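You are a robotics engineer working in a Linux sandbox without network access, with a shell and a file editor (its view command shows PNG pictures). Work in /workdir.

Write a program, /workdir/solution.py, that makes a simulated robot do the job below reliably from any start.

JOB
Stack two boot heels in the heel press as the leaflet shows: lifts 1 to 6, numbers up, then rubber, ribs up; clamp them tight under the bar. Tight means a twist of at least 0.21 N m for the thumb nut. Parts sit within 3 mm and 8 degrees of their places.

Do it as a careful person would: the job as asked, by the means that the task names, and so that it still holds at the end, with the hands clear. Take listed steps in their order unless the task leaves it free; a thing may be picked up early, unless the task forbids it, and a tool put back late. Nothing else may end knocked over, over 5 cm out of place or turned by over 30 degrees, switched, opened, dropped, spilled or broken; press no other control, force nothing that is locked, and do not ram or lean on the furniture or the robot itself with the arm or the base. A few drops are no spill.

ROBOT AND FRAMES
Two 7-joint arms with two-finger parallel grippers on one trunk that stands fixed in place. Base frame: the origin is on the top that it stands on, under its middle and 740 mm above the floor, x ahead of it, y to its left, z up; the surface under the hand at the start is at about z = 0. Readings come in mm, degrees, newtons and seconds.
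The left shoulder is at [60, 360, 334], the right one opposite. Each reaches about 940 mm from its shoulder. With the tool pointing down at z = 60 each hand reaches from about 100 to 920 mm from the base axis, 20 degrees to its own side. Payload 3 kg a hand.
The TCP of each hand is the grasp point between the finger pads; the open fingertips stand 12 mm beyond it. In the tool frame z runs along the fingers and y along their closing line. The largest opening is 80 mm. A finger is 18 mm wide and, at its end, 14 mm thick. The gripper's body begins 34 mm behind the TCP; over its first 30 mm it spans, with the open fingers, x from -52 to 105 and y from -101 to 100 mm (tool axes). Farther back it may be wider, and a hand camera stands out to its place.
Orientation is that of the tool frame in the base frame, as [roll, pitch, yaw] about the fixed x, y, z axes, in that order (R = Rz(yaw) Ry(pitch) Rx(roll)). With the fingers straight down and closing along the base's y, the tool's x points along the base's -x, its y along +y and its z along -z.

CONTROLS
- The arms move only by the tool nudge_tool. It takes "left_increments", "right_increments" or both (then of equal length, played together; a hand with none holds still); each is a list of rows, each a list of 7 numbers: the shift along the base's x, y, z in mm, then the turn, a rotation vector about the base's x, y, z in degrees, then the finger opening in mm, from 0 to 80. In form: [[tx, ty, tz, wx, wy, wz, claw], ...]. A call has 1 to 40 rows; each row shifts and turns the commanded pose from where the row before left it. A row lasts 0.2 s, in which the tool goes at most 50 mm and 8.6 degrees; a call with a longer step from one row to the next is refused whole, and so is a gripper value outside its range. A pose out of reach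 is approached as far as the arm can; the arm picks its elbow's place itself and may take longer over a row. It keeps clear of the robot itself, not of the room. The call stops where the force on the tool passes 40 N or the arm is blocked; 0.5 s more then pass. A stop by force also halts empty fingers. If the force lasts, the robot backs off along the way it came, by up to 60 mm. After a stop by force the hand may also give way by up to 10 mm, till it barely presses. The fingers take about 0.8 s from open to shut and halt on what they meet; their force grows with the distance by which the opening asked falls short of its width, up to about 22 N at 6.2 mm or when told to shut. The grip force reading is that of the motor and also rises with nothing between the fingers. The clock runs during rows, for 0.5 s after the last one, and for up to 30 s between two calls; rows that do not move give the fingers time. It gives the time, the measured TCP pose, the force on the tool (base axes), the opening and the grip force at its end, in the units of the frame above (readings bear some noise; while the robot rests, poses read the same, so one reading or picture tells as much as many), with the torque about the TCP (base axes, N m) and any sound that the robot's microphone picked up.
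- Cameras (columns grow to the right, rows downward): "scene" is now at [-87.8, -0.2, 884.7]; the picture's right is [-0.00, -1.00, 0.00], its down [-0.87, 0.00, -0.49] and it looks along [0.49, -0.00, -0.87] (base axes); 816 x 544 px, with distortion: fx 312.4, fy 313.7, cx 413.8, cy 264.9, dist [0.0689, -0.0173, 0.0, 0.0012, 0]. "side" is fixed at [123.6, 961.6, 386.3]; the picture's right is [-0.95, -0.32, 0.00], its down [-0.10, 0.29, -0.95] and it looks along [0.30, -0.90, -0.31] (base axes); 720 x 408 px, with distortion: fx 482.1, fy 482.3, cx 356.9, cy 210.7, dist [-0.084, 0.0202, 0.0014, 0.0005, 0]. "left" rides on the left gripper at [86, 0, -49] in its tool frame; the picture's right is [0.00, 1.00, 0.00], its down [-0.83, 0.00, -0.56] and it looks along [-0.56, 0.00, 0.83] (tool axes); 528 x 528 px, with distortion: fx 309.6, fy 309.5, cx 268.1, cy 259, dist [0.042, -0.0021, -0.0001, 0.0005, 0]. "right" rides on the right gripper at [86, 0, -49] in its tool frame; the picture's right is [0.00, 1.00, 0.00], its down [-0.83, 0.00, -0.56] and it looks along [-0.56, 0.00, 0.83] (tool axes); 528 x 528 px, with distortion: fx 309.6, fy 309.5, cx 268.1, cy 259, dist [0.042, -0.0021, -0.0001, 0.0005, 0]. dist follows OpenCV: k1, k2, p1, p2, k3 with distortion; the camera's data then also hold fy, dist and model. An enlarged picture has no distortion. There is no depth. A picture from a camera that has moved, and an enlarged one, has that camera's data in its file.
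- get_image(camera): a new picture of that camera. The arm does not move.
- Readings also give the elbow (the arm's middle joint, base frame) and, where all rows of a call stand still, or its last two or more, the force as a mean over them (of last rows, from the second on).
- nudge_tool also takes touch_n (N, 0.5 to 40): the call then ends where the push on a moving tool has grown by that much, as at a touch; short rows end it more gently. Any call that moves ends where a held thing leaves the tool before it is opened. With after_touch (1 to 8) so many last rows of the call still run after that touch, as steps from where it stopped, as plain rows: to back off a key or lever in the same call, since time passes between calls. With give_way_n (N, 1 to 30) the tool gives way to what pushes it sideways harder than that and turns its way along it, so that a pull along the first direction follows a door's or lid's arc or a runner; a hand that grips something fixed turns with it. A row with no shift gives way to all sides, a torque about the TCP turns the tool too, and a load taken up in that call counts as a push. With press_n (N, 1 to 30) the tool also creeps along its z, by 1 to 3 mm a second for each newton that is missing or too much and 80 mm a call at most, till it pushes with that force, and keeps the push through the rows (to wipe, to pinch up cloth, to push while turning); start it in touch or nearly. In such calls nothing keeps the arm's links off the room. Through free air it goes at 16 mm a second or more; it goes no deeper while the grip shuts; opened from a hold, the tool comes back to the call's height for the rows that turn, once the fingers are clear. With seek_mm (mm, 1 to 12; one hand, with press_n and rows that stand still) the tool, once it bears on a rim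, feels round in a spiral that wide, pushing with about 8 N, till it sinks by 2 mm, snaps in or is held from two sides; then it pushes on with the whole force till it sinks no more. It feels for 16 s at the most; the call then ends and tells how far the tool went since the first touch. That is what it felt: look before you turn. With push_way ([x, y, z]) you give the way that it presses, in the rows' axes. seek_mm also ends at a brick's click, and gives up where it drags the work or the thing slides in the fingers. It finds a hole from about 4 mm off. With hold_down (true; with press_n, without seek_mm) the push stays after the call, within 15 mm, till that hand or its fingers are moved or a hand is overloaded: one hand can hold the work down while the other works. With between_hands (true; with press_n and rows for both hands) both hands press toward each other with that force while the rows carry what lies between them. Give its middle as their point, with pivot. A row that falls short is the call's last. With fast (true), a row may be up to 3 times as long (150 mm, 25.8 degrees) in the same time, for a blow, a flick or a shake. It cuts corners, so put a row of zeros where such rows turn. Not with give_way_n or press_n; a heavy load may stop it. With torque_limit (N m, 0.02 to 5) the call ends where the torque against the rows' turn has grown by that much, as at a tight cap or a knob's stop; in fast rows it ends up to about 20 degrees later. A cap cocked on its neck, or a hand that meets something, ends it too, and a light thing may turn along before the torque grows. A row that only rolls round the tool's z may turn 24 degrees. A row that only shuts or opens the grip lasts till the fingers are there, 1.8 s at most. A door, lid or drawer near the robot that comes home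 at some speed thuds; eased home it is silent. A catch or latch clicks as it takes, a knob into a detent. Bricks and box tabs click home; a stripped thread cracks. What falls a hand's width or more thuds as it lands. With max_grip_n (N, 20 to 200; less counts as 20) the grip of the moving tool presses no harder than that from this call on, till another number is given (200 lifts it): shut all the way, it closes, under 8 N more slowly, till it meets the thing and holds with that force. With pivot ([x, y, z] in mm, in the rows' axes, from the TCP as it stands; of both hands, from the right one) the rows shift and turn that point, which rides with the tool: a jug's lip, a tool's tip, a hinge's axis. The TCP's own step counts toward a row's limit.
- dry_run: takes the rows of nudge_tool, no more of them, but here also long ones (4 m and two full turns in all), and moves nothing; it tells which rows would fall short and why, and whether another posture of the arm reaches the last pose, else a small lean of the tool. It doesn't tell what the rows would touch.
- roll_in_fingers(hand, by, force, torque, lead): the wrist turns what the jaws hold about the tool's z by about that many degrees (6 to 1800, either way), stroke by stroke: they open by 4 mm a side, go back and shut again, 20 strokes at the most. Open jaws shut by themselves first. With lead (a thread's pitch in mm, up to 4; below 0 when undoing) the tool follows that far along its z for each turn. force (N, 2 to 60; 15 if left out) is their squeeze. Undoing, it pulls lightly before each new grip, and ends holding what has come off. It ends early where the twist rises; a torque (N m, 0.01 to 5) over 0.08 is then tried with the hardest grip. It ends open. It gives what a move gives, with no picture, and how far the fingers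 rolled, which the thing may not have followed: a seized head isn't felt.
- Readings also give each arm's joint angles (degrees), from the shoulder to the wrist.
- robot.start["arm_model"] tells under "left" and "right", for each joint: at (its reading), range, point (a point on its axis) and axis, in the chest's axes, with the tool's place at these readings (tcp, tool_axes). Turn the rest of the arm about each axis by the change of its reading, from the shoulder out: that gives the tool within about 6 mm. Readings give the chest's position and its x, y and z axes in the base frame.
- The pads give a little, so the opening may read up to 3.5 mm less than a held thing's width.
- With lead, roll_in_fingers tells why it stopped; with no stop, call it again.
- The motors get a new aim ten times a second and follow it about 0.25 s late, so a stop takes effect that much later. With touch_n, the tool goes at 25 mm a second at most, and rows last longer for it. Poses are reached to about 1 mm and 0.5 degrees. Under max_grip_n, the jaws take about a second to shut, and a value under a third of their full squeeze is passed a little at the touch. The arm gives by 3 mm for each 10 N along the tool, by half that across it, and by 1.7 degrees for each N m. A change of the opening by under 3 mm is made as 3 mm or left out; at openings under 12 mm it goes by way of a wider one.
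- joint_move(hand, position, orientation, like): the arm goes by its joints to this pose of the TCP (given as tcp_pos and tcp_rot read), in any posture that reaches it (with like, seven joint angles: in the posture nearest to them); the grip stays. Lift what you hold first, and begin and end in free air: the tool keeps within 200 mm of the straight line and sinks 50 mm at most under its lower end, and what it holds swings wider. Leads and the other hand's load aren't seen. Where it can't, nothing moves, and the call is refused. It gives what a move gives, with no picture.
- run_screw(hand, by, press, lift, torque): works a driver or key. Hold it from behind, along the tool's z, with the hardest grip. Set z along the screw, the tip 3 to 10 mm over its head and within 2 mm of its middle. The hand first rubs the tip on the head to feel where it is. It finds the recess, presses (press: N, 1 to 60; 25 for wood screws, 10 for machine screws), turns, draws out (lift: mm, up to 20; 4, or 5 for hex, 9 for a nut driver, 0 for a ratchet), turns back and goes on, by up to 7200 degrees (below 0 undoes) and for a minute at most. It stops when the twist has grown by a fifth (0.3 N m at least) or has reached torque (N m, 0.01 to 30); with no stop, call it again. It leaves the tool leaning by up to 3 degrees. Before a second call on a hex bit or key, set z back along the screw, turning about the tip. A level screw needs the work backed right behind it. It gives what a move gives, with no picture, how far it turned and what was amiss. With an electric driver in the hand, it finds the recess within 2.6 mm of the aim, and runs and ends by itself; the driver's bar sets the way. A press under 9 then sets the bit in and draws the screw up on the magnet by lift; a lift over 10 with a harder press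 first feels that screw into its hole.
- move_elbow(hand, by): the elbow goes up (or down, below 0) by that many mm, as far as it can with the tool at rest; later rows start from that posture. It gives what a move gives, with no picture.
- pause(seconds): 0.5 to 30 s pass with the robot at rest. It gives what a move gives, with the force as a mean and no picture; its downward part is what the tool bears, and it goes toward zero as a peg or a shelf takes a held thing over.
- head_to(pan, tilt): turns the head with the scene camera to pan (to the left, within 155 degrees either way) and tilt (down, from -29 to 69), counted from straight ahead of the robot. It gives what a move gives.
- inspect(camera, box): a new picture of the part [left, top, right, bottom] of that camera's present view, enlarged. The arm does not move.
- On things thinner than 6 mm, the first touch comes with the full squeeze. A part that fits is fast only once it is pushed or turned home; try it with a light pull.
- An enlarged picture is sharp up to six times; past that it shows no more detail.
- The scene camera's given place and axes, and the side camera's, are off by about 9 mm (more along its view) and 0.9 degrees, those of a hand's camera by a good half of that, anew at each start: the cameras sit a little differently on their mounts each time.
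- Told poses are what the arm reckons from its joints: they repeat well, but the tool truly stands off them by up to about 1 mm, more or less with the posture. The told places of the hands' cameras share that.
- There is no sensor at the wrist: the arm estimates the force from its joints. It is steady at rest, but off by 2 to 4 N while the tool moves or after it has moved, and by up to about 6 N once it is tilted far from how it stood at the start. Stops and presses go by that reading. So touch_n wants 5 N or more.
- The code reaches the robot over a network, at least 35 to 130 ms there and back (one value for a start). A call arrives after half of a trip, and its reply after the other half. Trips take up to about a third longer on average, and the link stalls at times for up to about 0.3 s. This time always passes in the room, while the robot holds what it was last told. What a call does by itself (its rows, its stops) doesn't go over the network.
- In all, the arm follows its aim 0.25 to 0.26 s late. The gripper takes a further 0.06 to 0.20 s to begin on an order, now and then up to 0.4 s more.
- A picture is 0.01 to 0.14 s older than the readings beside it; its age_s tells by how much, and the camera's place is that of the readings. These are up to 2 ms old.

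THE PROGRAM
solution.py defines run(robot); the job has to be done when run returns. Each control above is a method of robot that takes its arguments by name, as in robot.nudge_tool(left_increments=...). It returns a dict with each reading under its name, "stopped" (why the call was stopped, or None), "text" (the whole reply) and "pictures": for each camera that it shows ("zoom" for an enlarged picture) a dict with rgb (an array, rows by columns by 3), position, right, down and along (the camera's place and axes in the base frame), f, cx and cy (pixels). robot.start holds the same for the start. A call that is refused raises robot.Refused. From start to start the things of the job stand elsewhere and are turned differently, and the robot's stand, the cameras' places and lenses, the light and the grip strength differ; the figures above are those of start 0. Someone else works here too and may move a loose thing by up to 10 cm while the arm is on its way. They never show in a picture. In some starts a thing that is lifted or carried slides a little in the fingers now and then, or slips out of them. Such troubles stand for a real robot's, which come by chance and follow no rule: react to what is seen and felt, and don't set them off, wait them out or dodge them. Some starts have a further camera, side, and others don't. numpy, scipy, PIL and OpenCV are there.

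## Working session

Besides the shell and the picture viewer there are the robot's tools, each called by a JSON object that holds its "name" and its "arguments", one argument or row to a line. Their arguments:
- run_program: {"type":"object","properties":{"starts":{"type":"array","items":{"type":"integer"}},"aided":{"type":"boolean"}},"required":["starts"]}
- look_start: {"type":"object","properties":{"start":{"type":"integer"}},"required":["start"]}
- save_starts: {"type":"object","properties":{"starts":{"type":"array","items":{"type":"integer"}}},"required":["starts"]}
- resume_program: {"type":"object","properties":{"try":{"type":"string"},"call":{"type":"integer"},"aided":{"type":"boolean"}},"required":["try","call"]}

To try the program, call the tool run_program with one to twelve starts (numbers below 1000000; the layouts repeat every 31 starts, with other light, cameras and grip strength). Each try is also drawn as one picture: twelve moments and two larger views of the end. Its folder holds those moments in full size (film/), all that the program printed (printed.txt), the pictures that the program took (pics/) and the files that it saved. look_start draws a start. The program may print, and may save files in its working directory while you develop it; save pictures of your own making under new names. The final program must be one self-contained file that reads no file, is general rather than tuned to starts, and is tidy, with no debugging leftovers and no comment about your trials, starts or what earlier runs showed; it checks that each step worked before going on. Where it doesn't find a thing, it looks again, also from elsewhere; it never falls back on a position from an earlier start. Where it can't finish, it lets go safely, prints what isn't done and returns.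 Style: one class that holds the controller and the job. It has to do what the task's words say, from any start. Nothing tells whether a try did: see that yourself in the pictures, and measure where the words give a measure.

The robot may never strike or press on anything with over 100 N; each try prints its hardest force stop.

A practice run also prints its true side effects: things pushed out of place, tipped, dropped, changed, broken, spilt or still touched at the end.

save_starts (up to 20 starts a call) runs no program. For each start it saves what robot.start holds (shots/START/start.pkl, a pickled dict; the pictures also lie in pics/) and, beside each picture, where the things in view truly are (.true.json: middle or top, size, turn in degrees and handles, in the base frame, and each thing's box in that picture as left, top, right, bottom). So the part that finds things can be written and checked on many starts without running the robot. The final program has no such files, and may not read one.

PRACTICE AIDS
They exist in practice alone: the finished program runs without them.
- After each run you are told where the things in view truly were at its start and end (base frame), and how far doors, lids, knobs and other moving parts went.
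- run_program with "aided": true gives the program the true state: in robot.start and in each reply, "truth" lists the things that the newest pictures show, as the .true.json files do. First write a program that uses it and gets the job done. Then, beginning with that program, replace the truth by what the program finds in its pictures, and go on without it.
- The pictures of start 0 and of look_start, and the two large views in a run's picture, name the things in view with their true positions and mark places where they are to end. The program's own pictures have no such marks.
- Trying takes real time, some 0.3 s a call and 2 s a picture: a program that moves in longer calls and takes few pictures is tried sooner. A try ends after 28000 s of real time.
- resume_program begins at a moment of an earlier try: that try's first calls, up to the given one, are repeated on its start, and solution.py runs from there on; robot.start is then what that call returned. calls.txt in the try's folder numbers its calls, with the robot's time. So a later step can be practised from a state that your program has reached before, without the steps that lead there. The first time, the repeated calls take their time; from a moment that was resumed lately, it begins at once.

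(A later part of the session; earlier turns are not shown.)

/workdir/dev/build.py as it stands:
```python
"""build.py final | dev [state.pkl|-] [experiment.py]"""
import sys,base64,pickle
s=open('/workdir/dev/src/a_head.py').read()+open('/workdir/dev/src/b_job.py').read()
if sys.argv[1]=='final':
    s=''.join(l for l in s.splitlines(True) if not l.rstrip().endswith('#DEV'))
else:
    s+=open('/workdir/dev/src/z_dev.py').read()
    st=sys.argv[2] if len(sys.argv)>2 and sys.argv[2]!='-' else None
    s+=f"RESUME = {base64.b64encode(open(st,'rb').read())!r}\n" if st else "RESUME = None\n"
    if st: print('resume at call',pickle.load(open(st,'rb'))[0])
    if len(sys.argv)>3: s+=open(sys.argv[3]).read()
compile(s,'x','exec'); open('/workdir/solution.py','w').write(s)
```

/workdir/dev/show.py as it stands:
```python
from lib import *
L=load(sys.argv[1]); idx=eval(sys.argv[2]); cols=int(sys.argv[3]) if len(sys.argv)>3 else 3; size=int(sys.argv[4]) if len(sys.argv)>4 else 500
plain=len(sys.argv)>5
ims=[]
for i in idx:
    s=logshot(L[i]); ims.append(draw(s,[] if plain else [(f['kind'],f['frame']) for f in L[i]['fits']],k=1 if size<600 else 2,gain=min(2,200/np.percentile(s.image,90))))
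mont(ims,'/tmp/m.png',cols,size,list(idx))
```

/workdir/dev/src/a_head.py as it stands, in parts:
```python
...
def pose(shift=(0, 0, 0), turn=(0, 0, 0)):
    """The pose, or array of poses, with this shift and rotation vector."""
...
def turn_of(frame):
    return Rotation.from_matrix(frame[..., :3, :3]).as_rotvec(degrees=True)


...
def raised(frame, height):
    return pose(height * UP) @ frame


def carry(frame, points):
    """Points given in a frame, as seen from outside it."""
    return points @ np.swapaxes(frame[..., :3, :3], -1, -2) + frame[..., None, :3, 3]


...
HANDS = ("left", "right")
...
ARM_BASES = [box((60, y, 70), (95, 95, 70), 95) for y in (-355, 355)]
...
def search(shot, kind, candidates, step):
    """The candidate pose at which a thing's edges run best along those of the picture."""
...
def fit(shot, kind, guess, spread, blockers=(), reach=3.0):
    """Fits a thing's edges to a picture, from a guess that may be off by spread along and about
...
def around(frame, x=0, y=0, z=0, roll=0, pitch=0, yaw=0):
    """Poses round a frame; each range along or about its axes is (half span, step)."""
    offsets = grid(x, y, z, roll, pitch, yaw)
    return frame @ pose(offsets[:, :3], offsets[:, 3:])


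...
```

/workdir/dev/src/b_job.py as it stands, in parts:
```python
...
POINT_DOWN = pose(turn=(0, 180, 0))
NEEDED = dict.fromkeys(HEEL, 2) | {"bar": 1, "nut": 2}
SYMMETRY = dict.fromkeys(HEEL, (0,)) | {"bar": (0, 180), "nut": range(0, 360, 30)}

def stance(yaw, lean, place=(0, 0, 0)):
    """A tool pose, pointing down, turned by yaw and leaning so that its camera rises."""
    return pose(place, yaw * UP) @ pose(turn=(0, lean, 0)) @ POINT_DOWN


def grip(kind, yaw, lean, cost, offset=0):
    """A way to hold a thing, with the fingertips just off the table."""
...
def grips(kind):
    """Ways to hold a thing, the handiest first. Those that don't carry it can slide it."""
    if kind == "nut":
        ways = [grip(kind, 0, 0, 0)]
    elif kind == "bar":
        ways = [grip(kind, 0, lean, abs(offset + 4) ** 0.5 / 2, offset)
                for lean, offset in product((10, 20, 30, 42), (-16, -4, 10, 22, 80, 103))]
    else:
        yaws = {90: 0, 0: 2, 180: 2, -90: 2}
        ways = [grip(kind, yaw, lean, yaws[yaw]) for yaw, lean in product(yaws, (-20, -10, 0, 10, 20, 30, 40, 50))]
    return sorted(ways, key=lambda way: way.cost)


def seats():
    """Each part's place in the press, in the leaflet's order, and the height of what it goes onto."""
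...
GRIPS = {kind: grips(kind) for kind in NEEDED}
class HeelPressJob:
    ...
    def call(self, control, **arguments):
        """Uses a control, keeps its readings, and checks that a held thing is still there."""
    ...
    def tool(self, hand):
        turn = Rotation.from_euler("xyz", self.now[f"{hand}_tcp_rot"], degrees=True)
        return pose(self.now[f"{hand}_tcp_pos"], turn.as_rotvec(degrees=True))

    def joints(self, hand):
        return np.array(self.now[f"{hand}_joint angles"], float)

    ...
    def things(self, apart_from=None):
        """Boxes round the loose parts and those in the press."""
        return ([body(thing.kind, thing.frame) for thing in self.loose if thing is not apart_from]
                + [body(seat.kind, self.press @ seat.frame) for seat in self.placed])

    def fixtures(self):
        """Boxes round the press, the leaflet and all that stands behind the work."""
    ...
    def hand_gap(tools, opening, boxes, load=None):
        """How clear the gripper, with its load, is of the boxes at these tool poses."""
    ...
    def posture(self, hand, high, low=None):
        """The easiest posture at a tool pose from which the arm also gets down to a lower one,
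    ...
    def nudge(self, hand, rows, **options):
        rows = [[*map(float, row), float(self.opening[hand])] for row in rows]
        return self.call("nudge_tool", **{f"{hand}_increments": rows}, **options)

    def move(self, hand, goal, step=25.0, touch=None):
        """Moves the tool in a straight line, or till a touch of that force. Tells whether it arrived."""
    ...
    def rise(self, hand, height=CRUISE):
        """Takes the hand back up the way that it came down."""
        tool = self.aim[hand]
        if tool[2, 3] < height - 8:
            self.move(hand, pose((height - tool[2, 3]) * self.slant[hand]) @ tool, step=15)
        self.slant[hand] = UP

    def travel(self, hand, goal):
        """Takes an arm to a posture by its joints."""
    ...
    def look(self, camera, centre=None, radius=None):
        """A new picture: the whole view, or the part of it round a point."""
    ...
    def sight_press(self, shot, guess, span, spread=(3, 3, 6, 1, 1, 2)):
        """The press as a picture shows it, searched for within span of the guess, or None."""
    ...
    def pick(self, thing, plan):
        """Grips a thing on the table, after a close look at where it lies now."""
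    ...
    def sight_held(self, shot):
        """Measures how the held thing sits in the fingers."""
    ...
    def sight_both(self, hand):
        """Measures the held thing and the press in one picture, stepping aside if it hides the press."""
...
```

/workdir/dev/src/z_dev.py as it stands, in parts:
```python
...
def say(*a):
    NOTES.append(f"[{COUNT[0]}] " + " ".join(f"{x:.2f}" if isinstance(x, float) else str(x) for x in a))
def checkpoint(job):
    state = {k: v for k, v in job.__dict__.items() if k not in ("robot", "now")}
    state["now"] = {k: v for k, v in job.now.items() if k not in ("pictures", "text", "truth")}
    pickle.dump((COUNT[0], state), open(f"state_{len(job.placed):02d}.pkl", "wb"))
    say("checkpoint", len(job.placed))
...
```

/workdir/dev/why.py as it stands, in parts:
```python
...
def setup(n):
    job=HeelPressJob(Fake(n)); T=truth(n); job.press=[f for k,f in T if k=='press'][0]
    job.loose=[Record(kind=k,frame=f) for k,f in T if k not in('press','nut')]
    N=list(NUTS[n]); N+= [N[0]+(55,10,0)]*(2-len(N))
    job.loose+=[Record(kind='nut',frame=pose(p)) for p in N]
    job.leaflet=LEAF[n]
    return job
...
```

{"name": "resume_program", "arguments": {
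  "try": "017_start0",
  "call": 370
}}

```text
start 0: the program ran to its end; ended at 698 s after 20 calls; force stops 0; side effects: none; picture: runs/018_start0/film.png
truly, at the start (base frame, mm): heel press middle [232.0, 97.0, 44.0], turned -98.0 degrees; heel lift middle [211.0, 397.0, 4.0], turned -77.0 degrees; heel lift middle [426.0, -219.0, 4.0], turned -65.0 degrees; heel lift middle [197.0, -75.0, 4.0], turned -110.0 degrees; heel lift middle [335.0, 277.0, 4.0], turned -100.0 degrees; heel lift middle [238.0, -172.0, 4.0], turned -104.0 degrees; heel lift middle [428.0, 360.0, 4.0], turned -75.0 degrees; heel lift middle [315.0, -86.0, 4.0], turned -101.0 degrees; heel lift middle [223.0, 281.0, 4.0], turned -90.0 degrees; heel lift middle [461.0, -7.0, 4.0], turned -114.0 degrees; heel lift middle [318.0, 409.0, 4.0], turned -97.0 degrees; heel lift middle [465.0, 262.0, 4.0], turned -106.0 degrees; heel lift middle [413.0, -136.0, 4.0], turned -79.0 degrees; rubber top piece middle [444.0, 185.0, 3.0], turned -88.0 degrees; rubber top piece middle [314.0, -169.0, 3.0], turned -101.0 degrees; clamp bar middle [356.0, 109.0, 6.0], turned -78.0 degrees
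truly, at the end (base frame, mm): heel press middle [232.0, 97.0, 44.0], turned -98.0 degrees; heel lift middle [243.0, 138.0, 17.0], turned -98.0 degrees; heel lift middle [232.0, 55.0, 17.0], turned -98.0 degrees; heel lift middle [230.0, 56.0, 24.0], turned -98.0 degrees; heel lift middle [242.0, 138.0, 24.0], turned -98.0 degrees; heel lift middle [229.0, 56.0, 31.0], turned -98.0 degrees; heel lift middle [240.0, 139.0, 31.0], turned -98.0 degrees; heel lift middle [227.0, 56.0, 38.0], turned -97.0 degrees; heel lift middle [239.0, 139.0, 38.0], turned -98.0 degrees; heel lift middle [226.0, 56.0, 45.0], turned -98.0 degrees; heel lift middle [237.0, 139.0, 45.0], turned -98.0 degrees; heel lift middle [236.0, 139.0, 52.0], turned -97.0 degrees; heel lift middle [225.0, 56.0, 52.0], turned -98.0 degrees; rubber top piece middle [234.0, 139.0, 58.0], turned -98.0 degrees; rubber top piece middle [222.0, 56.0, 58.0], turned -99.0 degrees; clamp bar middle [227.0, 98.0, 67.0], turned 82.0 degrees
placed 15
calls 390 pictures 7 real 246
```

```bash
cd /workdir/dev; cut -c1-1000 ../runs/018_start0/notes.txt | tail -42; python3 show.py 018 "[1,2,3,4,5,6]" 3 450 plain
```

```text
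left_grasp_force: 0.0
left_joint angles: [-76.4, -11.8, 16.6, 130.1, -1.0, 61.9, -19.4]
left_elbow: [86.0, 366.9, 660.1]
right_tcp_pos: [212.8, 0.2, 91.4]
right_tcp_rot: [179.9, 0.7, -128.0]
right_contact_force: [0.7, -0.3, -1.9]
right_mean force: [0.59, -0.16, -2.21]
right_wrist_torque: [0.08, 0.01, -0.15]
right_gripper_width: 44.8
right_grasp_force: 0.2
right_joint angles: [44.2, 5.6, 21.1, 157.9, -7.5, 16.3, 20.5]
right_elbow: [116.1, -264.2, 641.0]
chest position: [-0.0, -0.1, 334.1]
chest axes: [[1.0, 0.0, 0.0], [0.0, 1.0, 0.0], [0.0, 0.0, 1.0]]
head pan, tilt: [-0.2, 60.6]
fingers rolled: 720.0
strokes: 6
[389]     roll_ r t698 [212.7   0.6  89.9] q [ 39   6  25 158 -13  16  25]  F [ 0.1  1.2 -1.6] w 44.80 
[389] time: 698.2
left_tcp_pos: [297.7, 777.9, 339.8]
left_tcp_rot: [176.3, -2.0, -139.7]
left_contact_force: [0.3, -0.9, -1.3]
left_mean force: [0.41, -0.97, -1.31]
left_wrist_torque: [-0.12, 0.14, 0.06]
left_gripper_width: 51.8
left_grasp_force: 0.0
left_joint angles: [-76.3, -11.8, 16.5, 130.1, -1.0, 61.9, -19.4]
left_elbow: [86.0, 366.9, 660.1]
right_tcp_pos: [212.7, 0.6, 89.9]
right_tcp_rot: [-179.3, 0.9, -128.1]
right_contact_force: [0.1, 1.2, -1.6]
right_mean force: [0.07, 1.22, -1.56]
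right_wrist_torque: [-0.31, -0.14, -0.11]
right_gripper_width: 44.8
right_grasp_force: 0.0
right_joint angles: [39.2, 6.3, 25.4, 157.6, -12.9, 16.3, 25.0]
right_elbow: [122.1, -264.1, 640.2]
chest position: [-0.0, -0.1, 334.1]
chest axes: [[1.0, 0.0, 0.0], [0.0, 1.0, 0.0], [0.0, 0.0, 1.0]]
head pan, tilt: [-0.2, 60.6]
fingers rolled: 720.0
strokes: 5
```

View /tmp/m.png

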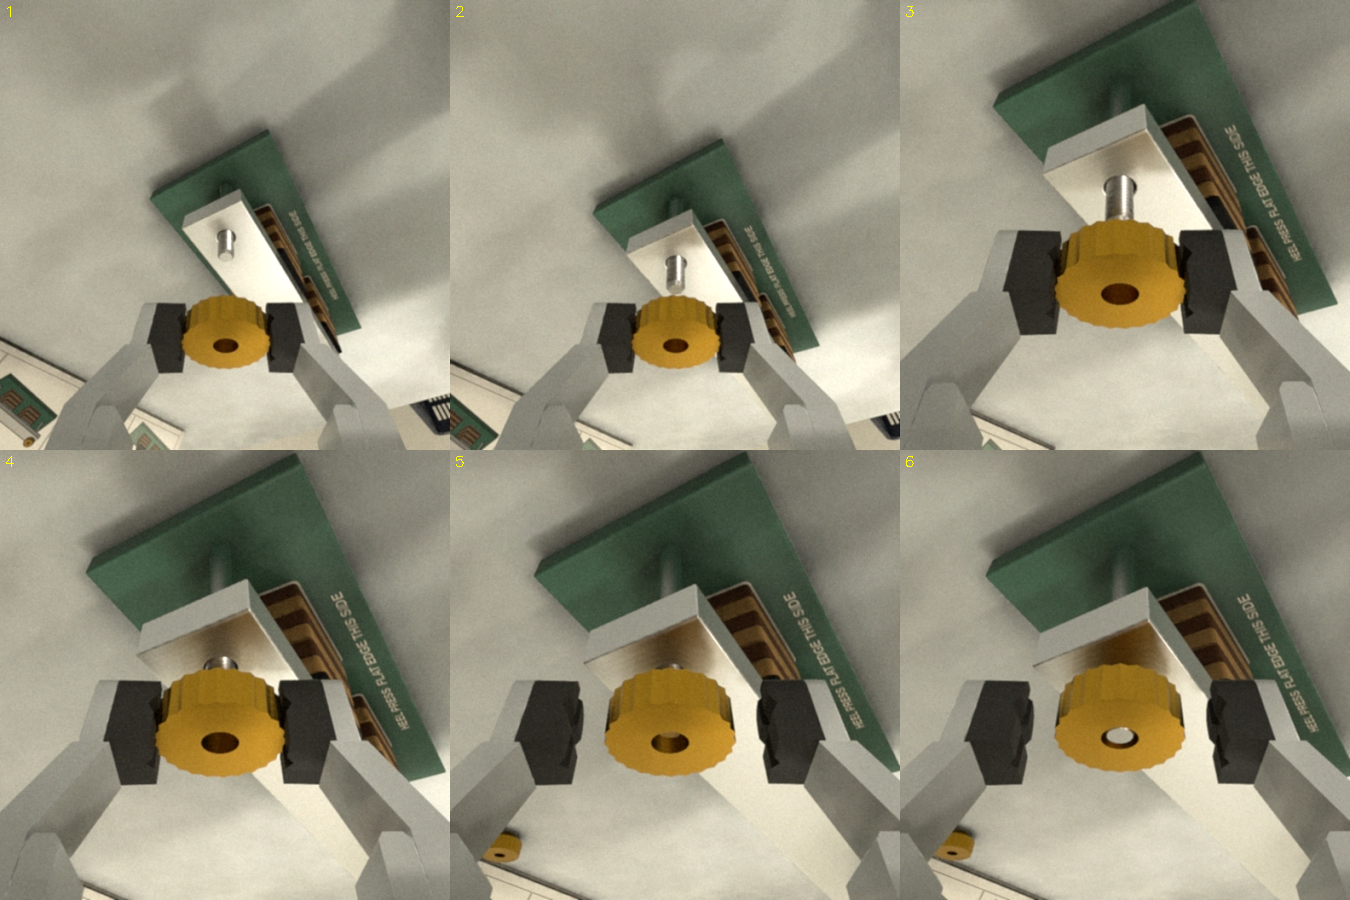

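```bash
cd /workdir/dev; grep '^\[' ../runs/018_start0/notes.txt | cut -c1-200 | tail -24; cat > e4.py <<'E'
def EXPERIMENT(job):
    hand="right"; job.held=None
    def nut():
        shot=job.look(hand,job.tool(hand)[:3,3],50)
        g=job.press@pose((98,-6,job.tool(hand)[2,3]-13.3))
        f=fit(shot,"nut",search(shot,"nut",around(g,0,0,(8,.5)),1),(.5,.5,2,0,0,0)); say("NUT",(inv(job.press)@f.frame)[:3,3])
    nut()
    for i in range(3):
        r=job.call("roll_in_fingers",hand=hand,by=720,force=15,torque=0.3,lead=1.25); say({k:v for k,v in r.items() if not k.startswith(("left_","right_","chest","head","text","pictures"))},r["text"].split("head pan")[1], r["right_wrist_torque"])
        nut()
E
python3 build.py dev ../runs/017_start0/state_15.pkl e4.py
```

```text
[370] nuts [array([436.64, 121.14]), array([497.92, 147.38])]
[370] plan right 1.12
[371]     joint r t582 [436.9 121.  133.3] q [ 53  26  -1 114   1  40  51] [ 1.  0. -1.  0.  1.  0. -1.] F [ 0.6  0.7 -0.8] w 40.90 
[372]     nudge r t583 [436.7 120.7  58.5] q [ 52  35  -1 113   1  32  51]  F [ 0.6  0.9 -0.7] w 35.80 
[373]   fit#0 nut at [436.  119.1  -0. ] d [-0.7 -0.  -0.   0.  -0.  -0. ] seen 1.00 match 0.98 holes 1.00
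[374]     nudge r t585 [436.3 119.3  33.6] q [ 52  38   0 112   1  30  51]  F [-1.7 -0.3 -1.7] w 35.80 
[375]     nudge r t587 [436.3 119.5  13.4] q [ 52  41   0 111   1  28  51]  F [-0.8 -1.1  0.6] w 35.80 
[376]     nudge r t588 [436.3 119.5  13.3] q [ 52  41   0 111   1  28  51]  F [-0.8 -1.1  0.6] w 29.10 
[377]     nudge r t591 [435.9 119.  134.8] q [ 52  26   0 114   0  40  51]  F [0.6 1.3 0.3] w 29.10 
[378]     joint r t593 [213.1   0.5 132.7] q [ 62  -3   5 158   1  25  14] [-4. -0.  4.  0.  0.  0.  0.] F [2.2 1.6 0.4] w 29.10 
[379]     nudge r t594 [213.    0.6 132. ] q [ 62  -3   5 158   0  25  14]  F [2.  1.6 0.5] w 29.10 
[380]   fit#1 nut at [212.4   0.9 118.6] d [ 0.2  1.1 -0.1 -0.   0.  -0. ] seen 0.98 match 0.87 holes 1.00
[380]   fit#1 press at [231.1  96.9  -0.3] d [ 0.5 -0.6 -0.2  0.  -0.  -0. ] seen 0.33 match 1.00 holes 0.00
[381]     nudge r t595 [212.8   0.7 112.4] q [ 62   1   5 158   0  21  14]  F [0.1 2.  0.6] w 29.10 
[382]   fit#2 nut at [212.5   1.4  98.9] d [ 0.6 -0.  -0.  -0.   0.   0. ] seen 0.98 match 0.95 holes 1.00
[382]   fit#2 press at [231.1  97.2  -0. ] d [-0.2 -0.1  0.2  0.   0.   0. ] seen 0.30 match 0.99 holes 0.00
[383]     nudge r t597 [212.8   0.4 105.7] q [ 62   2   5 158  -1  20  15]  F [0.8 3.  1. ] w 29.10 
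[384] checkpoint 15
[385]     nudge r t600 [212.8  -0.   94.1] q [ 62   5   5 158  -1  18  15]  F [0.4 1.3 2.2] w 28.80 stopped in row 13 (right hand): the force on the tool changed by as much as was asked; the commanded
[385] nut at [98.02 -6.02 80.65]
[387]     roll_ r t650 [212.8   0.2  91.4] q [ 44   6  21 158  -8  16  20]  F [ 0.7 -0.3 -1.9] w 44.80 
[387] time: 649.5
[389]     roll_ r t698 [212.7   0.6  89.9] q [ 39   6  25 158 -13  16  25]  F [ 0.1  1.2 -1.6] w 44.80 
[389] time: 698.2
resume at call 370
```

{"name": "resume_program", "arguments": {
  "try": "018_start0",
  "call": 390
}}

```text
start 0: the program ran to its end; ended at 837 s after 7 calls; force stops 0; side effects: none; picture: runs/019_start0/film.png
truly, at the start (base frame, mm): heel press middle [232.0, 97.0, 44.0], turned -98.0 degrees; heel lift middle [211.0, 397.0, 4.0], turned -77.0 degrees; heel lift middle [426.0, -219.0, 4.0], turned -65.0 degrees; heel lift middle [197.0, -75.0, 4.0], turned -110.0 degrees; heel lift middle [335.0, 277.0, 4.0], turned -100.0 degrees; heel lift middle [238.0, -172.0, 4.0], turned -104.0 degrees; heel lift middle [428.0, 360.0, 4.0], turned -75.0 degrees; heel lift middle [315.0, -86.0, 4.0], turned -101.0 degrees; heel lift middle [223.0, 281.0, 4.0], turned -90.0 degrees; heel lift middle [461.0, -7.0, 4.0], turned -114.0 degrees; heel lift middle [318.0, 409.0, 4.0], turned -97.0 degrees; heel lift middle [465.0, 262.0, 4.0], turned -106.0 degrees; heel lift middle [413.0, -136.0, 4.0], turned -79.0 degrees; rubber top piece middle [444.0, 185.0, 3.0], turned -88.0 degrees; rubber top piece middle [314.0, -169.0, 3.0], turned -101.0 degrees; clamp bar middle [356.0, 109.0, 6.0], turned -78.0 degrees
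truly, at the end (base frame, mm): heel press middle [232.0, 97.0, 44.0], turned -98.0 degrees; heel lift middle [243.0, 138.0, 17.0], turned -98.0 degrees; heel lift middle [232.0, 55.0, 18.0], turned -98.0 degrees; heel lift middle [230.0, 55.0, 24.0], turned -97.0 degrees; heel lift middle [242.0, 138.0, 24.0], turned -98.0 degrees; heel lift middle [228.0, 56.0, 31.0], turned -97.0 degrees; heel lift middle [240.0, 139.0, 31.0], turned -98.0 degrees; heel lift middle [227.0, 56.0, 38.0], turned -97.0 degrees; heel lift middle [238.0, 139.0, 38.0], turned -98.0 degrees; heel lift middle [225.0, 56.0, 45.0], turned -97.0 degrees; heel lift middle [237.0, 139.0, 45.0], turned -98.0 degrees; heel lift middle [236.0, 139.0, 52.0], turned -98.0 degrees; heel lift middle [224.0, 56.0, 53.0], turned -97.0 degrees; rubber top piece middle [234.0, 139.0, 59.0], turned -98.0 degrees; rubber top piece middle [222.0, 56.0, 59.0], turned -98.0 degrees; clamp bar middle [226.0, 97.0, 76.0], turned 83.0 degrees
placed 15
calls 377 pictures 4 real 449
```

```bash
cd /workdir/dev; cut -c1-400 ../runs/019_start0/notes.txt | tail -42; python3 show.py 019 "[0,1,2,3]" 4 380 plain
```

```text
[371]   fit#0 nut at [212.7   1.2  74.8] d [-0.2 -0.7  0.3  0.   0.   0. ] seen 1.00 match 0.97 holes 1.00
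[371] NUT [97.8  -6.66 74.83]
[372]     roll_ r t747 [212.7   0.6  87.2] q [ 39   7  25 158 -16  16  28]  F [-1.4  1.3 -0.2] w 44.80 
[372] {'stopped': None, 'time': 746.8, 'fingers rolled': 720.0, 'strokes': 5} , tilt: [-0.2, 60.6]
fingers rolled: 720.0
strokes: 5 [-0.16, -0.21, -0.12]
[373]   fit#1 nut at [212.6   1.2  72.3] d [-0.2 -0.7 -0.1  0.   0.   0. ] seen 1.00 match 0.92 holes 0.54
[373] NUT [97.82 -6.72 72.35]
[374]     roll_ r t797 [212.4   0.5  85.9] q [ 39   7  25 157 -17  16  28]  F [-0.4  1.1  0. ] w 44.80 
[374] {'stopped': None, 'time': 797.1, 'fingers rolled': 720.0, 'strokes': 5} , tilt: [-0.2, 60.6]
fingers rolled: 720.0
strokes: 5 [-0.23, -0.29, -0.18]
[375]   fit#2 nut at [212.7   1.   69.6] d [ 0.  -0.6  0.5  0.   0.   0. ] seen 1.00 match 0.97 holes 0.54
[375] NUT [98.04 -6.6  69.63]
[376]     roll_ r t837 [212.    0.5  86. ] q [ 29   8  34 157 -20  16 -28]  F [-0.6  0.2 -1.9] w 44.80 the twist at the wrist rose to the torque asked for
[376] {'stopped': 'the twist at the wrist rose to the torque asked for', 'time': 836.8, 'fingers rolled': 357.0, 'strokes': 4} , tilt: [-0.2, 60.6]
fingers rolled: 357.0
strokes: 4
stopped: the twist at the wrist rose to the torque asked for [-0.04, -0.3, -0.21]
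[377]   fit#3 nut at [211.7   0.4  69.7] d [ 0.7 -1.6  0.1  0.   0.  -0. ] seen 1.00 match 0.89 holes 0.69
[377] NUT [98.69 -7.6  69.77]
```

View /tmp/m.png

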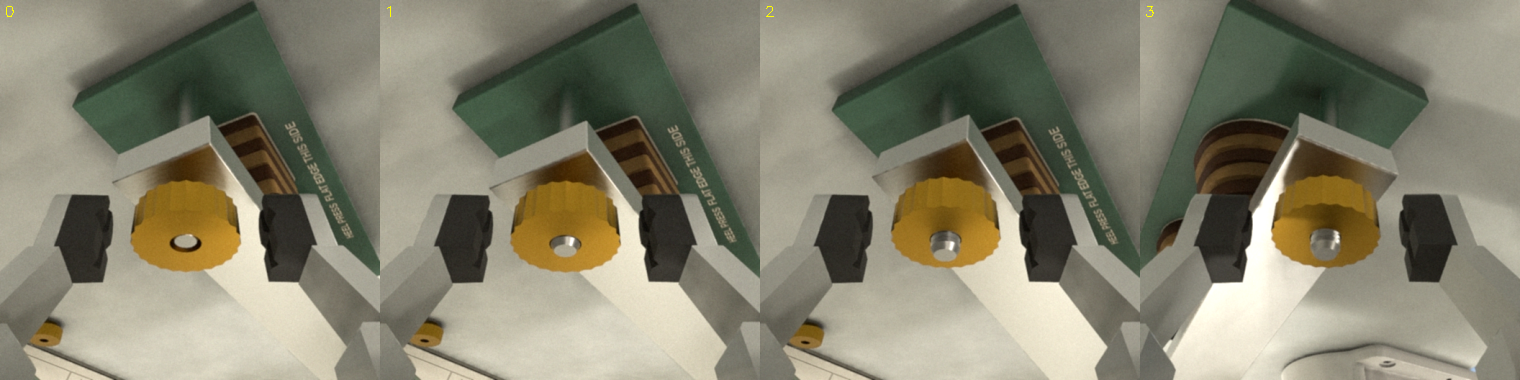

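```bash
cd /workdir/dev; cat > t.py <<'E'
from why import *
for n in eval(sys.argv[1]):
    job=setup(n); job.loose=[]; job.placed=list(seats())[:15]
    P=carry(job.press,np.array([[-98,-6,88.]]))[0]; boxes=job.fixtures()+job.things()
    print(n,P[:2].astype(int),'R',int(np.hypot(P[0]-60,P[1]-360)),'yaw',int(turn_of(job.press)[2]))
    for hand in HANDS:
      for lean in (0,15,30):
        o=''
        for yaw in range(-180,180,15):
            T=stance(yaw,lean,P+(0,0,lean/12)); g=job.hand_gap(T,38,ARM_BASES)
            w=job.posture(hand,T) if g>1 else None
            o+='b' if g<=1 else '.' if not w else '%d'%min(9,w.costs.min()/2)
        print('   ',hand[0],f'{lean:2d}',o[:12],o[12:])
E
export OMP_NUM_THREADS=1; (python3 t.py "[3,9,24,17]" > /tmp/a.txt & python3 t.py "[27,10,30,1]" >/tmp/b.txt; wait); paste /tmp/a.txt /tmp/b.txt | expand -t 45
```

```text
3 [222 385] R 164 yaw -89                    27 [206 403] R 153 yaw -78
    l  0 ....bbbbbb.b bbbbbbbbbb..               l  0 ....bbbbbbbb bbbbbbbbbbb.
    l 15 ....bbbbbb45 66644bbbbbb.               l 15 ....bbbbbb45 7..64bbbbbbb
    l 30 bbbbbbbbb... .....bbbbbbb               l 30 bbbbbbbbbb.. .....bbbbbbb
    r  0 ....bbbbbb.b bbbbbbbbbb..               r  0 ....bbbbbbbb bbbbbbbbbbb.
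    r 15 ...3bbbbbb21 2.3..bbbbbb.               r 15 ....bbbbbb.2 .....bbbbbbb
    r 30 bbbbbbbbb000 0....bbbbbbb               r 30 bbbbbbbbbb00 2....bbbbbbb
9 [227 390] R 170 yaw -76                    10 [256 498] R 240 yaw -100
    l  0 .....bbbbb.b bbbb.bbbbb..               l  0 333333333333 333333333333
    l 15 ....bbbbb444 66544bbbbbb.               l 15 433334333343 222233.33223
    l 30 bbbbbbbbb... ......bbbbbb               l 30 ......324.11 10000112.324
    r  0 .....bbbbb.b bbbb.bbbbb..               r  0 ............ ............
    r 15 ...2bbbbb.21 22...bbbbbb.               r 15 ............ ............
    r 30 bbbbbbbbb000 0.....bbbbbb               r 30 ......4..... ............
24 [207 396] R 152 yaw -87                   30 [249 508] R 240 yaw -100
    l  0 ....bbbbbbbb bbbbbbbbbbb.               l  0 333333333333 333333333333
    l 15 ...bbbbbbb45 ..764bbbbbbb               l 15 44333433333. 222223.33222
    l 30 bbbbbbbbbb.. .....bbbbbbb               l 30 ......423.21 100001113324
    r  0 ....bbbbbbbb bbbbbbbbbbb.               r  0 ............ ............
    r 15 ...bbbbbbb.2 .....bbbbbbb               r 15 ............ ............
    r 30 bbbbbbbbbb00 1....bbbbbbb               r 30 ............ ............
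17 [237 408] R 183 yaw -103                  1 [250 402] R 195 yaw -87
    l  0 666666bbbb66 bbb666bbbb66               l  0 444444bb4444 bbb444bb4444
    l 15 .....bbbb344 ...433bbbb..               l 15 .....bbb334. ...5333bb...
    l 30 bbbbbbbbb... .2233..bbbbb               l 30 bbb.bbb3...4 22223..bbbb.
    r  0 ......bbbb.. bbb...bbbb..               r  0 333333bb4..3 bbb333bb3333
    r 15 ...22bbbb.20 1.....bbbb..               r 15 ..221bbb2200 0......bb...
    r 30 bbbbbbbbb000 .......bbbbb               r 30 bbb.bbb01000 .......bbbb.
```

```bash
cd /workdir/dev; python3 - <<'E'
b=open('src/b_job.py').read()
b=b.replace('''        ways = [grip(kind, 0, 0, 0)]
''','''        ways = [grip(kind, 0, lean, lean / 5) for lean in (0, 15, 30)]
''')
b=b.replace('"nut": range(0, 360, 30)}','"nut": range(0, 360, 20)}')
open('src/b_job.py','w').write(b)
E
cat > e5.py <<'E'
import re
def window(job,hand,sign):
    rows=[[0,0,0,0,0,sign*5.0,38.0]]*24
    t=job.robot.dry_run(**{hand+"_increments":rows})["text"]; say(t[:300])
    m=re.search(r"\(row (\d+)",t)
    return 5*(int(m.group(1))-2) if m else 120
def nutz(job,hand,side):
    shot=job.look(hand,job.tool(hand)[:3,3],50)
    g=job.press@pose((98*side,-6,job.tool(hand)[2,3]-14))
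    f=fit(shot,"nut",search(shot,"nut",around(g,0,0,(8,.5)),1),(1,1,2,0,0,0)); p=(inv(job.press)@f.frame)[:3,3]; say("NUT",p); return f
def stroke(job,hand,span,limit=None):
    n=int(np.ceil(span/8.5)); job.opening[hand]=0
    r=job.nudge(hand,[np.zeros(6)]+[(0,0,0,0,0,-span/n)]*n+[np.zeros(6)]); say("   T",r[hand+"_wrist_torque"])
    job.opening[hand]=37
    r=job.nudge(hand,[np.zeros(6),(0,0,-1.25*span/360,0,0,0)]+[(0,0,0,0,0,span/n)]*n+[np.zeros(6)]); say("   T",r[hand+"_wrist_torque"])
def put(job,seat):
    things=[t for t in job.loose if t.kind=="nut"]
    thing=max(things,key=lambda thing: seat.side*(inv(job.press)@thing.frame)[0,3])
    plan=job.plan(thing,seat); hand=plan.hand; say("plan",hand,plan.cost,turn_of(inv(POINT_DOWN) @ plan.grip.tool))
    job.pick(thing,plan)
    target=inv(job.press)@plan.put.low@inv(plan.grip.tool)
    job.travel(hand,plan.put.joints[plan.parking]); job.nudge(hand,np.zeros((1,6))); job.sight_both(hand)
    def tool_for(h): return raised(job.press@target,h-target[2,3])@inv(job.held.hold)
    job.move(hand,tool_for(99)); shot=job.look(hand); job.sight_held(shot)
    seen=job.sight_press(shot,job.press,0,(1,1,.5,0,0,.3))
    if seen is not None: job.press=seen
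    job.move(hand,tool_for(92),step=3)
    job.move(hand,tool_for(77),step=1,touch=7)
    say("nut at",(inv(job.press)@job.tool(hand)@job.held.hold)[:3,3]); job.held=None
    a,b=window(job,hand,1),window(job,hand,-1); say("window",a,b)
    span=min(b,120)
    stroke(job,hand,span); f=nutz(job,hand,seat.side)
    job.aim[hand]=job.tool(hand)
    for i in range(30):
        if i%3==0:
            f=nutz(job,hand,seat.side); left=(f.frame[2,3]-74)/1.25*360
            T=job.tool(hand); job.aim[hand]=T; T=T.copy(); T[:3,3]=f.frame[:3,3]+(0,0,plan.grip.tool[2,3]+2); job.move(hand,T)
        if left<span/2: break
        stroke(job,hand,span); left-=span
    nutz(job,hand,seat.side)
    job.aim[hand]=job.tool(hand); job.__dict__.setdefault("grips",{})[seat.side]=(hand,job.tool(hand),job.joints(hand),plan.parking)
    job.placed.append(seat); job.rise(hand); checkpoint(job)
def EXPERIMENT(job):
    put(job,list(seats())[15])
    GRIPS["nut"][:]=GRIPS["nut"][2:]
    put(job,list(seats())[16])
E
python3 build.py dev ../runs/017_start0/state_15.pkl e5.py
```

```text
resume at call 370
```

{"name": "resume_program", "arguments": {
  "try": "017_start0",
  "call": 370
}}

```text
start 0: the program ran to its end; ended at 949 s after 141 calls; force stops 0; side effects: none; picture: runs/020_start0/film.png
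truly, at the start (base frame, mm): heel press middle [232.0, 97.0, 44.0], turned -98.0 degrees; heel lift middle [211.0, 397.0, 4.0], turned -77.0 degrees; heel lift middle [426.0, -219.0, 4.0], turned -65.0 degrees; heel lift middle [197.0, -75.0, 4.0], turned -110.0 degrees; heel lift middle [335.0, 277.0, 4.0], turned -100.0 degrees; heel lift middle [238.0, -172.0, 4.0], turned -104.0 degrees; heel lift middle [428.0, 360.0, 4.0], turned -75.0 degrees; heel lift middle [315.0, -86.0, 4.0], turned -101.0 degrees; heel lift middle [223.0, 281.0, 4.0], turned -90.0 degrees; heel lift middle [461.0, -7.0, 4.0], turned -114.0 degrees; heel lift middle [318.0, 409.0, 4.0], turned -97.0 degrees; heel lift middle [465.0, 262.0, 4.0], turned -106.0 degrees; heel lift middle [413.0, -136.0, 4.0], turned -79.0 degrees; rubber top piece middle [444.0, 185.0, 3.0], turned -88.0 degrees; rubber top piece middle [314.0, -169.0, 3.0], turned -101.0 degrees; clamp bar middle [356.0, 109.0, 6.0], turned -78.0 degrees
truly, at the end (base frame, mm): heel press middle [231.0, 96.0, 44.0], turned -97.0 degrees; heel lift middle [241.0, 138.0, 17.0], turned -97.0 degrees; heel lift middle [231.0, 55.0, 17.0], turned -97.0 degrees; heel lift middle [229.0, 55.0, 24.0], turned -97.0 degrees; heel lift middle [240.0, 138.0, 24.0], turned -97.0 degrees; heel lift middle [228.0, 55.0, 31.0], turned -97.0 degrees; heel lift middle [238.0, 138.0, 31.0], turned -97.0 degrees; heel lift middle [226.0, 55.0, 38.0], turned -97.0 degrees; heel lift middle [237.0, 139.0, 38.0], turned -97.0 degrees; heel lift middle [225.0, 55.0, 45.0], turned -97.0 degrees; heel lift middle [235.0, 139.0, 45.0], turned -97.0 degrees; heel lift middle [234.0, 139.0, 52.0], turned -97.0 degrees; heel lift middle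 [223.0, 56.0, 52.0], turned -97.0 degrees; rubber top piece middle [232.0, 139.0, 58.0], turned -97.0 degrees; rubber top piece middle [221.0, 55.0, 58.0], turned -98.0 degrees; clamp bar middle [225.0, 97.0, 67.0], turned 83.0 degrees
placed 17
calls 511 pictures 23 real 693
```

```bash
cd /workdir/dev; grep -E "plan|NUT|window|nut at \[.*\]$|row |reach" ../runs/020_start0/notes.txt | cut -c1-230; sed -n '/window/,+16p' ../runs/020_start0/notes.txt | cut -c1-130; grep "   T " ../runs/020_start0/notes.txt | awk '{printf "%s ", $NF}'
```

```text
[370] plan right 1.10 [0. 0. 0.]
[384]     nudge r t600 [212.1   0.9  94.4] q [ 69   5  -2 158   0  18  84]  F [-0.2  1.   1.6] w 29.10 stopped in row 13 (right hand): the force on the tool changed by as much as was asked; the commanded pose now lies on the row's
[384] nut at [97.83 -5.97 80.99]
[385] every row is in reach
[386] right hand would fall short: row 18, 19, 20, 21, 22, 23, 24 (row 18: the arm would meet the robot's body; short by 0.0 mm and 5.0 degrees; another posture of the arm reaches the last pose)
[386] window 120 80
[389] NUT [98.27 -5.96 80.16]
[390] NUT [98.37 -5.92 80.11]
[398] NUT [98.03 -5.85 79.35]
[406] NUT [98.19 -6.   78.34]
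[414] NUT [98.16 -6.14 77.44]
[422] NUT [98.46 -5.99 76.75]
[430] NUT [98.39 -5.93 76.05]
[438] NUT [98.42 -6.02 75.19]
[446] NUT [98.47 -6.   74.31]
[450] NUT [98.64 -6.28 74.  ]
[451] plan right 6.20 [ 0. 30.  0.]
[466]     nudge r t806 [239.4 194.7  97.6] q [ 65  36   2 100  21  67  31]  F [-2.1 -1.2  2.2] w 28.60 stopped in row 12 (right hand): the force on the tool changed by as much as was asked; the commanded pose now lies on the row's
[466] nut at [-97.77  -6.56  81.89]
[467] right hand would fall short: row 14, 15, 16, 17, 18, 19, 20, 21, 22, 23, 24 (row 14: the arm would meet the other arm; short by 0.0 mm and 5.0 degrees; no clear posture reaches the last pose from here; it does with the tool 
[468] every row is in reach
[468] window 60 120
[471] NUT [-97.65  -6.14  81.48]
[472] NUT [-97.74  -6.08  81.49]
[480] NUT [-97.42  -6.13  80.15]
[488] NUT [-97.81  -6.18  79.05]
[496] NUT [-97.67  -6.08  77.76]
[504] NUT [-97.27  -7.02  75.98]
[510] NUT [-97.3   -8.34  74.78]
[386] window 120 80
[387]     nudge r t604 [212.9   0.8  94.7] q [156  37 -77 152  67  40 118]  F [ 5.1  1.1 -2.3] w 28.60 
[387]    T [-0.14, 0.13, -0.17]
[388]     nudge r t607 [212.4   0.4  94.3] q [149  23 -72 154  52  28  47]  F [-0.2  0.6 -1.1] w 36.70 
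[388]    T [-0.06, -0.14, -0.2]
[389]   fit#3 nut at [212.    0.5  80.1] d [ 0.3  0.   0.4  0.  -0.  -0. ] seen 1.00 match 0.90 holes 1.00
[389] NUT [98.27 -5.96 80.16]
[390]   fit#4 nut at [212.1   0.4  80.1] d [ 0.4  0.1  0.3  0.  -0.  -0. ] seen 1.00 match 0.95 holes 1.00
[390] NUT [98.37 -5.92 80.11]
[391]     nudge r t609 [212.    0.6  95.2] q [149  23 -72 154  52  28  48]  F [ 0.  1. -1.] w 36.70 
[392]     nudge r t612 [212.9   1.4  95. ] q [156  38 -77 152  66  40 119]  F [4.2 1.7 1.1] w 29.40 
[392]    T [-0.03, -0.12, -0.31]
[393]     nudge r t615 [212.    1.2  95. ] q [149  23 -72 154  52  28  48]  F [ 0.4  1.4 -1.4] w 37.20 
[393]    T [-0.12, -0.02, -0.14]
[394]     nudge r t618 [212.9   1.6  94.5] q [156  38 -77 152  67  40 119]  F [ 3.6  3.9 -1.1] w 29.10 
[394]    T [-0.04, -0.11, -0.2]
[395]     nudge r t622 [211.9   0.8  94.5] q [149  24 -72 154  52  29  47]  F [0.4 1.1 1. ] w 37.20 
[468] window 60 120
[469]     nudge r t810 [239.6 194.3  97.2] q [ 71  28  10 122  97  -2  78]  F [-3.9 -2.5 -5.4] w 28.60 
[469]    T [0.08, -0.25, -0.24]
[470]     nudge r t816 [240.3 195.   96.9] q [ 63  37   4 100  20  67  32]  F [-0.4  1.  -2.2] w 36.70 
[470]    T [0.0, 0.22, -0.31]
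[471]   fit#16 nut at [239.  194.8  80.5] d [ 0.4 -0.1  0.6  0.   0.   0. ] seen 1.00 match 0.97 holes 0.92
[471] NUT [-97.65  -6.14  81.48]
[472]   fit#17 nut at [239.  194.8  80.5] d [ 0.3 -0.1  0.6  0.   0.   0. ] seen 1.00 match 0.95 holes 0.85
[472] NUT [-97.74  -6.08  81.49]
[473]     nudge r t817 [238.9 194.9  99.1] q [ 63  36   4 100  20  67  32]  F [-0.3 -0.1 -2.2] w 36.70 
[474]     nudge r t821 [239.7 194.9  98.7] q [ 70  28  11 121 100  -3  74]  F [ 1.7  3.5 -2.1] w 28.60 
[474]    T [0.06, -0.33, -0.32]
[475]     nudge r t826 [238.8 194.6  99. ] q [ 62  36   4 101  20  67  32]  F [1.  0.4 0.8] w 36.70 
[475]    T [-0.08, 0.09, -0.25]
[476]     nudge r t830 [239.6 195.1  98.3] q [ 68  28  13 121 100  -4  75]  F [ 5.   6.9 -1. ] w 28.60 
[476]    T [0.06, -0.06, -0.05]
[477]     nudge r t836 [238.9 194.8  98.1] q [ 59  37   8 100  17  67  34]  F [-1.   1.6  0.4] w 36.70 
-0.17] -0.2] -0.31] -0.14] -0.2] -0.19] -0.03] -0.15] -0.12] -0.08] -0.28] -0.25] -0.16] -0.29] -0.11] -0.26] -0.21] -0.08] -0.2] -0.23] -0.21] -0.15] -0.3] -0.15] -0.1] -0.16] -0.25] -0.02] -0.18] -0.06] -0.14] -0.19] -0.23] -0.32] -0.13] -0.25] -0.16] -0.15] -0.14] -0.19] -0.17] -0.06] -0.06] -0.12] -0.07] -0.17] -0.24] -0.31] -0.32] -0.25] -0.05] -0.15] -0.17] -0.3] -0.09] -0.19] -0.19] -0.16] -0.1] -0.31] -0.25] -0.44] -0.17] -0.23] -0.15] -0.33] -0.01] -0.34] -0.11] -0.16] -0.3] -0.42] -0.27] -0.23] -0.28] -0.29] 
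```

```bash
cd /workdir/dev; cp e5.py e6.py; cat >> e6.py <<'E'
def tz(job,hand,n=4):
    out=[]
    for i in range(n): out.append(job.robot.robot.pause(seconds=0.5)[hand+"_wrist_torque"][2])
    return out
def yaw(job,hand): return job.now[hand+"_tcp_rot"][2]
def EXPERIMENT(job):
    hand,tool,joints,parking=job.grips[-1]
    say("rest",tz(job,hand,8))
    f=nutz(job,hand,-1) if False else None
    job.move(hand,tool); say("rest",tz(job,hand,8))
    for i in range(14):
        job.opening[hand]=0; job.nudge(hand,np.zeros((2,6))); y0=yaw(job,hand)
        r=job.nudge(hand,[(0,0,0,0,0,-4)]*12+[np.zeros(6)],torque_limit=0.1); d=(y0-yaw(job,hand))%360
        a=tz(job,hand,3)
        job.opening[hand]=37; job.nudge(hand,np.zeros((2,6))); b=tz(job,hand,3)
        say("STROKE",i,round(d),r["stopped"],a,b,[k for k in r if not k.startswith(("left","right"))][5:])
        job.aim[hand]=job.tool(hand); tool=raised(tool,-d/360*1.25); job.move(hand,tool)
        if i%2: nutz(job,hand,-1)
E
python3 build.py dev ../runs/020_start0/state_17.pkl e6.py
```

```text
resume at call 511
```

{"name": "resume_program", "arguments": {
  "try": "020_start0",
  "call": 511
}}

```text
start 0: the program ran to its end; ended at 1171 s after 164 calls; force stops 0; side effects: none; picture: runs/021_start0/film.png
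truly, at the start (base frame, mm): heel press middle [232.0, 97.0, 44.0], turned -98.0 degrees; heel lift middle [211.0, 397.0, 4.0], turned -77.0 degrees; heel lift middle [426.0, -219.0, 4.0], turned -65.0 degrees; heel lift middle [197.0, -75.0, 4.0], turned -110.0 degrees; heel lift middle [335.0, 277.0, 4.0], turned -100.0 degrees; heel lift middle [238.0, -172.0, 4.0], turned -104.0 degrees; heel lift middle [428.0, 360.0, 4.0], turned -75.0 degrees; heel lift middle [315.0, -86.0, 4.0], turned -101.0 degrees; heel lift middle [223.0, 281.0, 4.0], turned -90.0 degrees; heel lift middle [461.0, -7.0, 4.0], turned -114.0 degrees; heel lift middle [318.0, 409.0, 4.0], turned -97.0 degrees; heel lift middle [465.0, 262.0, 4.0], turned -106.0 degrees; heel lift middle [413.0, -136.0, 4.0], turned -79.0 degrees; rubber top piece middle [444.0, 185.0, 3.0], turned -88.0 degrees; rubber top piece middle [314.0, -169.0, 3.0], turned -101.0 degrees; clamp bar middle [356.0, 109.0, 6.0], turned -78.0 degrees
truly, at the end (base frame, mm): heel press middle [231.0, 96.0, 44.0], turned -97.0 degrees; heel lift middle [241.0, 138.0, 17.0], turned -97.0 degrees; heel lift middle [231.0, 55.0, 17.0], turned -97.0 degrees; heel lift middle [229.0, 55.0, 24.0], turned -97.0 degrees; heel lift middle [240.0, 138.0, 24.0], turned -97.0 degrees; heel lift middle [228.0, 55.0, 31.0], turned -97.0 degrees; heel lift middle [238.0, 138.0, 31.0], turned -97.0 degrees; heel lift middle [226.0, 55.0, 38.0], turned -97.0 degrees; heel lift middle [237.0, 139.0, 38.0], turned -97.0 degrees; heel lift middle [225.0, 55.0, 45.0], turned -97.0 degrees; heel lift middle [235.0, 139.0, 45.0], turned -97.0 degrees; heel lift middle [234.0, 139.0, 52.0], turned -97.0 degrees; heel lift middle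 [223.0, 56.0, 52.0], turned -97.0 degrees; rubber top piece middle [232.0, 139.0, 58.0], turned -97.0 degrees; rubber top piece middle [221.0, 55.0, 59.0], turned -98.0 degrees; clamp bar middle [225.0, 98.0, 67.0], turned 83.0 degrees
placed 17
calls 575 pictures 7 real 445
```

```bash
cd /workdir/dev; grep -E "rest|STROKE|NUT" ../runs/021_start0/notes.txt | sed 's/(right hand)//' | cut -c1-260; tail -12 ../runs/021_start0/notes.txt | cut -c1-150
```

```text
[511] rest [-0.19, -0.18, -0.19, -0.19, -0.19, -0.19, -0.19, -0.17]
[512] rest [-0.23, -0.25, -0.23, -0.24, -0.23, -0.23, -0.24, -0.23]
[515] STROKE 0 48 stopped in row 13 : the torque grew by the amount asked; the commanded pose is now the measured one [-0.11, -0.11, -0.1] [-0.07, -0.07, -0.08] ['head pan, tilt', 'stopped in row 13 (right hand)', 'pictures']
[519] STROKE 1 48 None [-0.28, -0.28, -0.29] [-0.3, -0.3, -0.3] ['head pan, tilt', 'pictures']
[521] NUT [-97.21  -8.21  74.29]
[524] STROKE 2 14 stopped in row 4 : the torque grew by the amount asked; the commanded pose is now the measured one [-0.16, -0.18, -0.13] [-0.15, -0.15, -0.14] ['head pan, tilt', 'stopped in row 4 (right hand)', 'pictures']
[528] STROKE 3 13 stopped in row 4 : the torque grew by the amount asked; the commanded pose is now the measured one [-0.38, -0.37, -0.38] [-0.35, -0.35, -0.35] ['head pan, tilt', 'stopped in row 4 (right hand)', 'pictures']
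[530] NUT [-97.12  -8.11  74.16]
[533] STROKE 4 48 None [-0.39, -0.38, -0.37] [-0.36, -0.35, -0.36] ['head pan, tilt', 'pictures']
[537] STROKE 5 34 stopped in row 10 : the torque grew by the amount asked; the commanded pose is now the measured one [-0.06, -0.07, -0.07] [-0.07, -0.07, -0.06] ['head pan, tilt', 'stopped in row 10 (right hand)', 'pictures']
[539] NUT [-97.21  -8.    74.2 ]
[542] STROKE 6 48 None [-0.38, -0.36, -0.36] [-0.33, -0.34, -0.34] ['head pan, tilt', 'pictures']
[546] STROKE 7 47 stopped in row 13 : the torque grew by the amount asked; the commanded pose is now the measured one [-0.14, -0.14, -0.16] [-0.12, -0.11, -0.11] ['head pan, tilt', 'stopped in row 13 (right hand)', 'pictures']
[548] NUT [-97.14  -8.33  73.65]
[551] STROKE 8 48 stopped in row 13 : the torque grew by the amount asked; the commanded pose is now the measured one [-0.13, -0.11, -0.11] [-0.13, -0.13, -0.13] ['head pan, tilt', 'stopped in row 13 (right hand)', 'pictures']
[555] STROKE 9 48 None [-0.24, -0.24, -0.24] [-0.23, -0.24, -0.23] ['head pan, tilt', 'pictures']
[557] NUT [-97.13  -8.04  73.21]
[560] STROKE 10 48 stopped in row 13 : the torque grew by the amount asked; the commanded pose is now the measured one [-0.12, -0.12, -0.13] [-0.1, -0.1, -0.1] ['head pan, tilt', 'stopped in row 13 (right hand)', 'pictures']
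[564] STROKE 11 17 stopped in row 6 : the torque grew by the amount asked; the commanded pose is now the measured one [-0.33, -0.31, -0.29] [-0.31, -0.29, -0.29] ['head pan, tilt', 'stopped in row 6 (right hand)', 'pictures']
[566] NUT [-97.16  -8.08  72.87]
[569] STROKE 12 15 stopped in row 6 : the torque grew by the amount asked; the commanded pose is now the measured one [-0.12, -0.14, -0.14] [-0.14, -0.14, -0.13] ['head pan, tilt', 'stopped in row 6 (right hand)', 'pictures']
[573] STROKE 13 29 stopped in row 9 : the torque grew by the amount asked; the commanded pose is now the measured one [-0.27, -0.25, -0.26] [-0.26, -0.28, -0.27] ['head pan, tilt', 'stopped in row 9 (right hand)', 'pictures']
[575] NUT [-97.2   -8.15  72.92]
[567]     nudge r t1146 [238.1 194.4  90.7] q [ 46  40  23 101   7  64  40]  F [ 0.5  0.1 -1.1] w 29.10 
[568]     nudge r t1148 [238.2 194.1  90.6] q [ 45  37  23 107  14  56  48]  F [ 1.   0.7 -3. ] w 28.60 stopped in row 6 (right hand): the torque grew
[569]     nudge r t1152 [238.2 194.1  90.6] q [ 45  37  23 107  14  56  48]  F [ 1.1  1.5 -3.1] w 36.70 
[569] STROKE 12 15 stopped in row 6 (right hand): the torque grew by the amount asked; the commanded pose is now the measured one [-0.12, -0.14, -0.14
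[570]     nudge r t1157 [238.2 194.4  90.4] q [ 46  40  23 101   7  64  40]  F [ 3.7  0.6 -2.3] w 36.70 
[571]     nudge r t1159 [238.2 194.4  90.5] q [ 46  40  23 101   7  64  40]  F [ 3.7  1.2 -2.3] w 29.40 
[572]     nudge r t1161 [239.1 194.1  90.3] q [ 44  34  23 112  21  48  55]  F [ 0.6  1.  -1.9] w 28.60 stopped in row 9 (right hand): the torque grew
[573]     nudge r t1166 [239.1 194.1  90.2] q [ 44  34  23 112  21  48  55]  F [-0.1  1.9 -1.9] w 36.70 
[573] STROKE 13 29 stopped in row 9 (right hand): the torque grew by the amount asked; the commanded pose is now the measured one [-0.27, -0.25, -0.26
[574]     nudge r t1171 [238.1 194.4  91. ] q [ 46  40  23 101   7  64  40]  F [ 0.6  1.  -2. ] w 36.70 
[575]   fit#6 nut at [236.9 194.6  71.9] d [ 0.8 -2.2  3.9  0.   0.  -0. ] seen 1.00 match 0.98 holes 0.92
[575] NUT [-97.2   -8.15  72.92]
```

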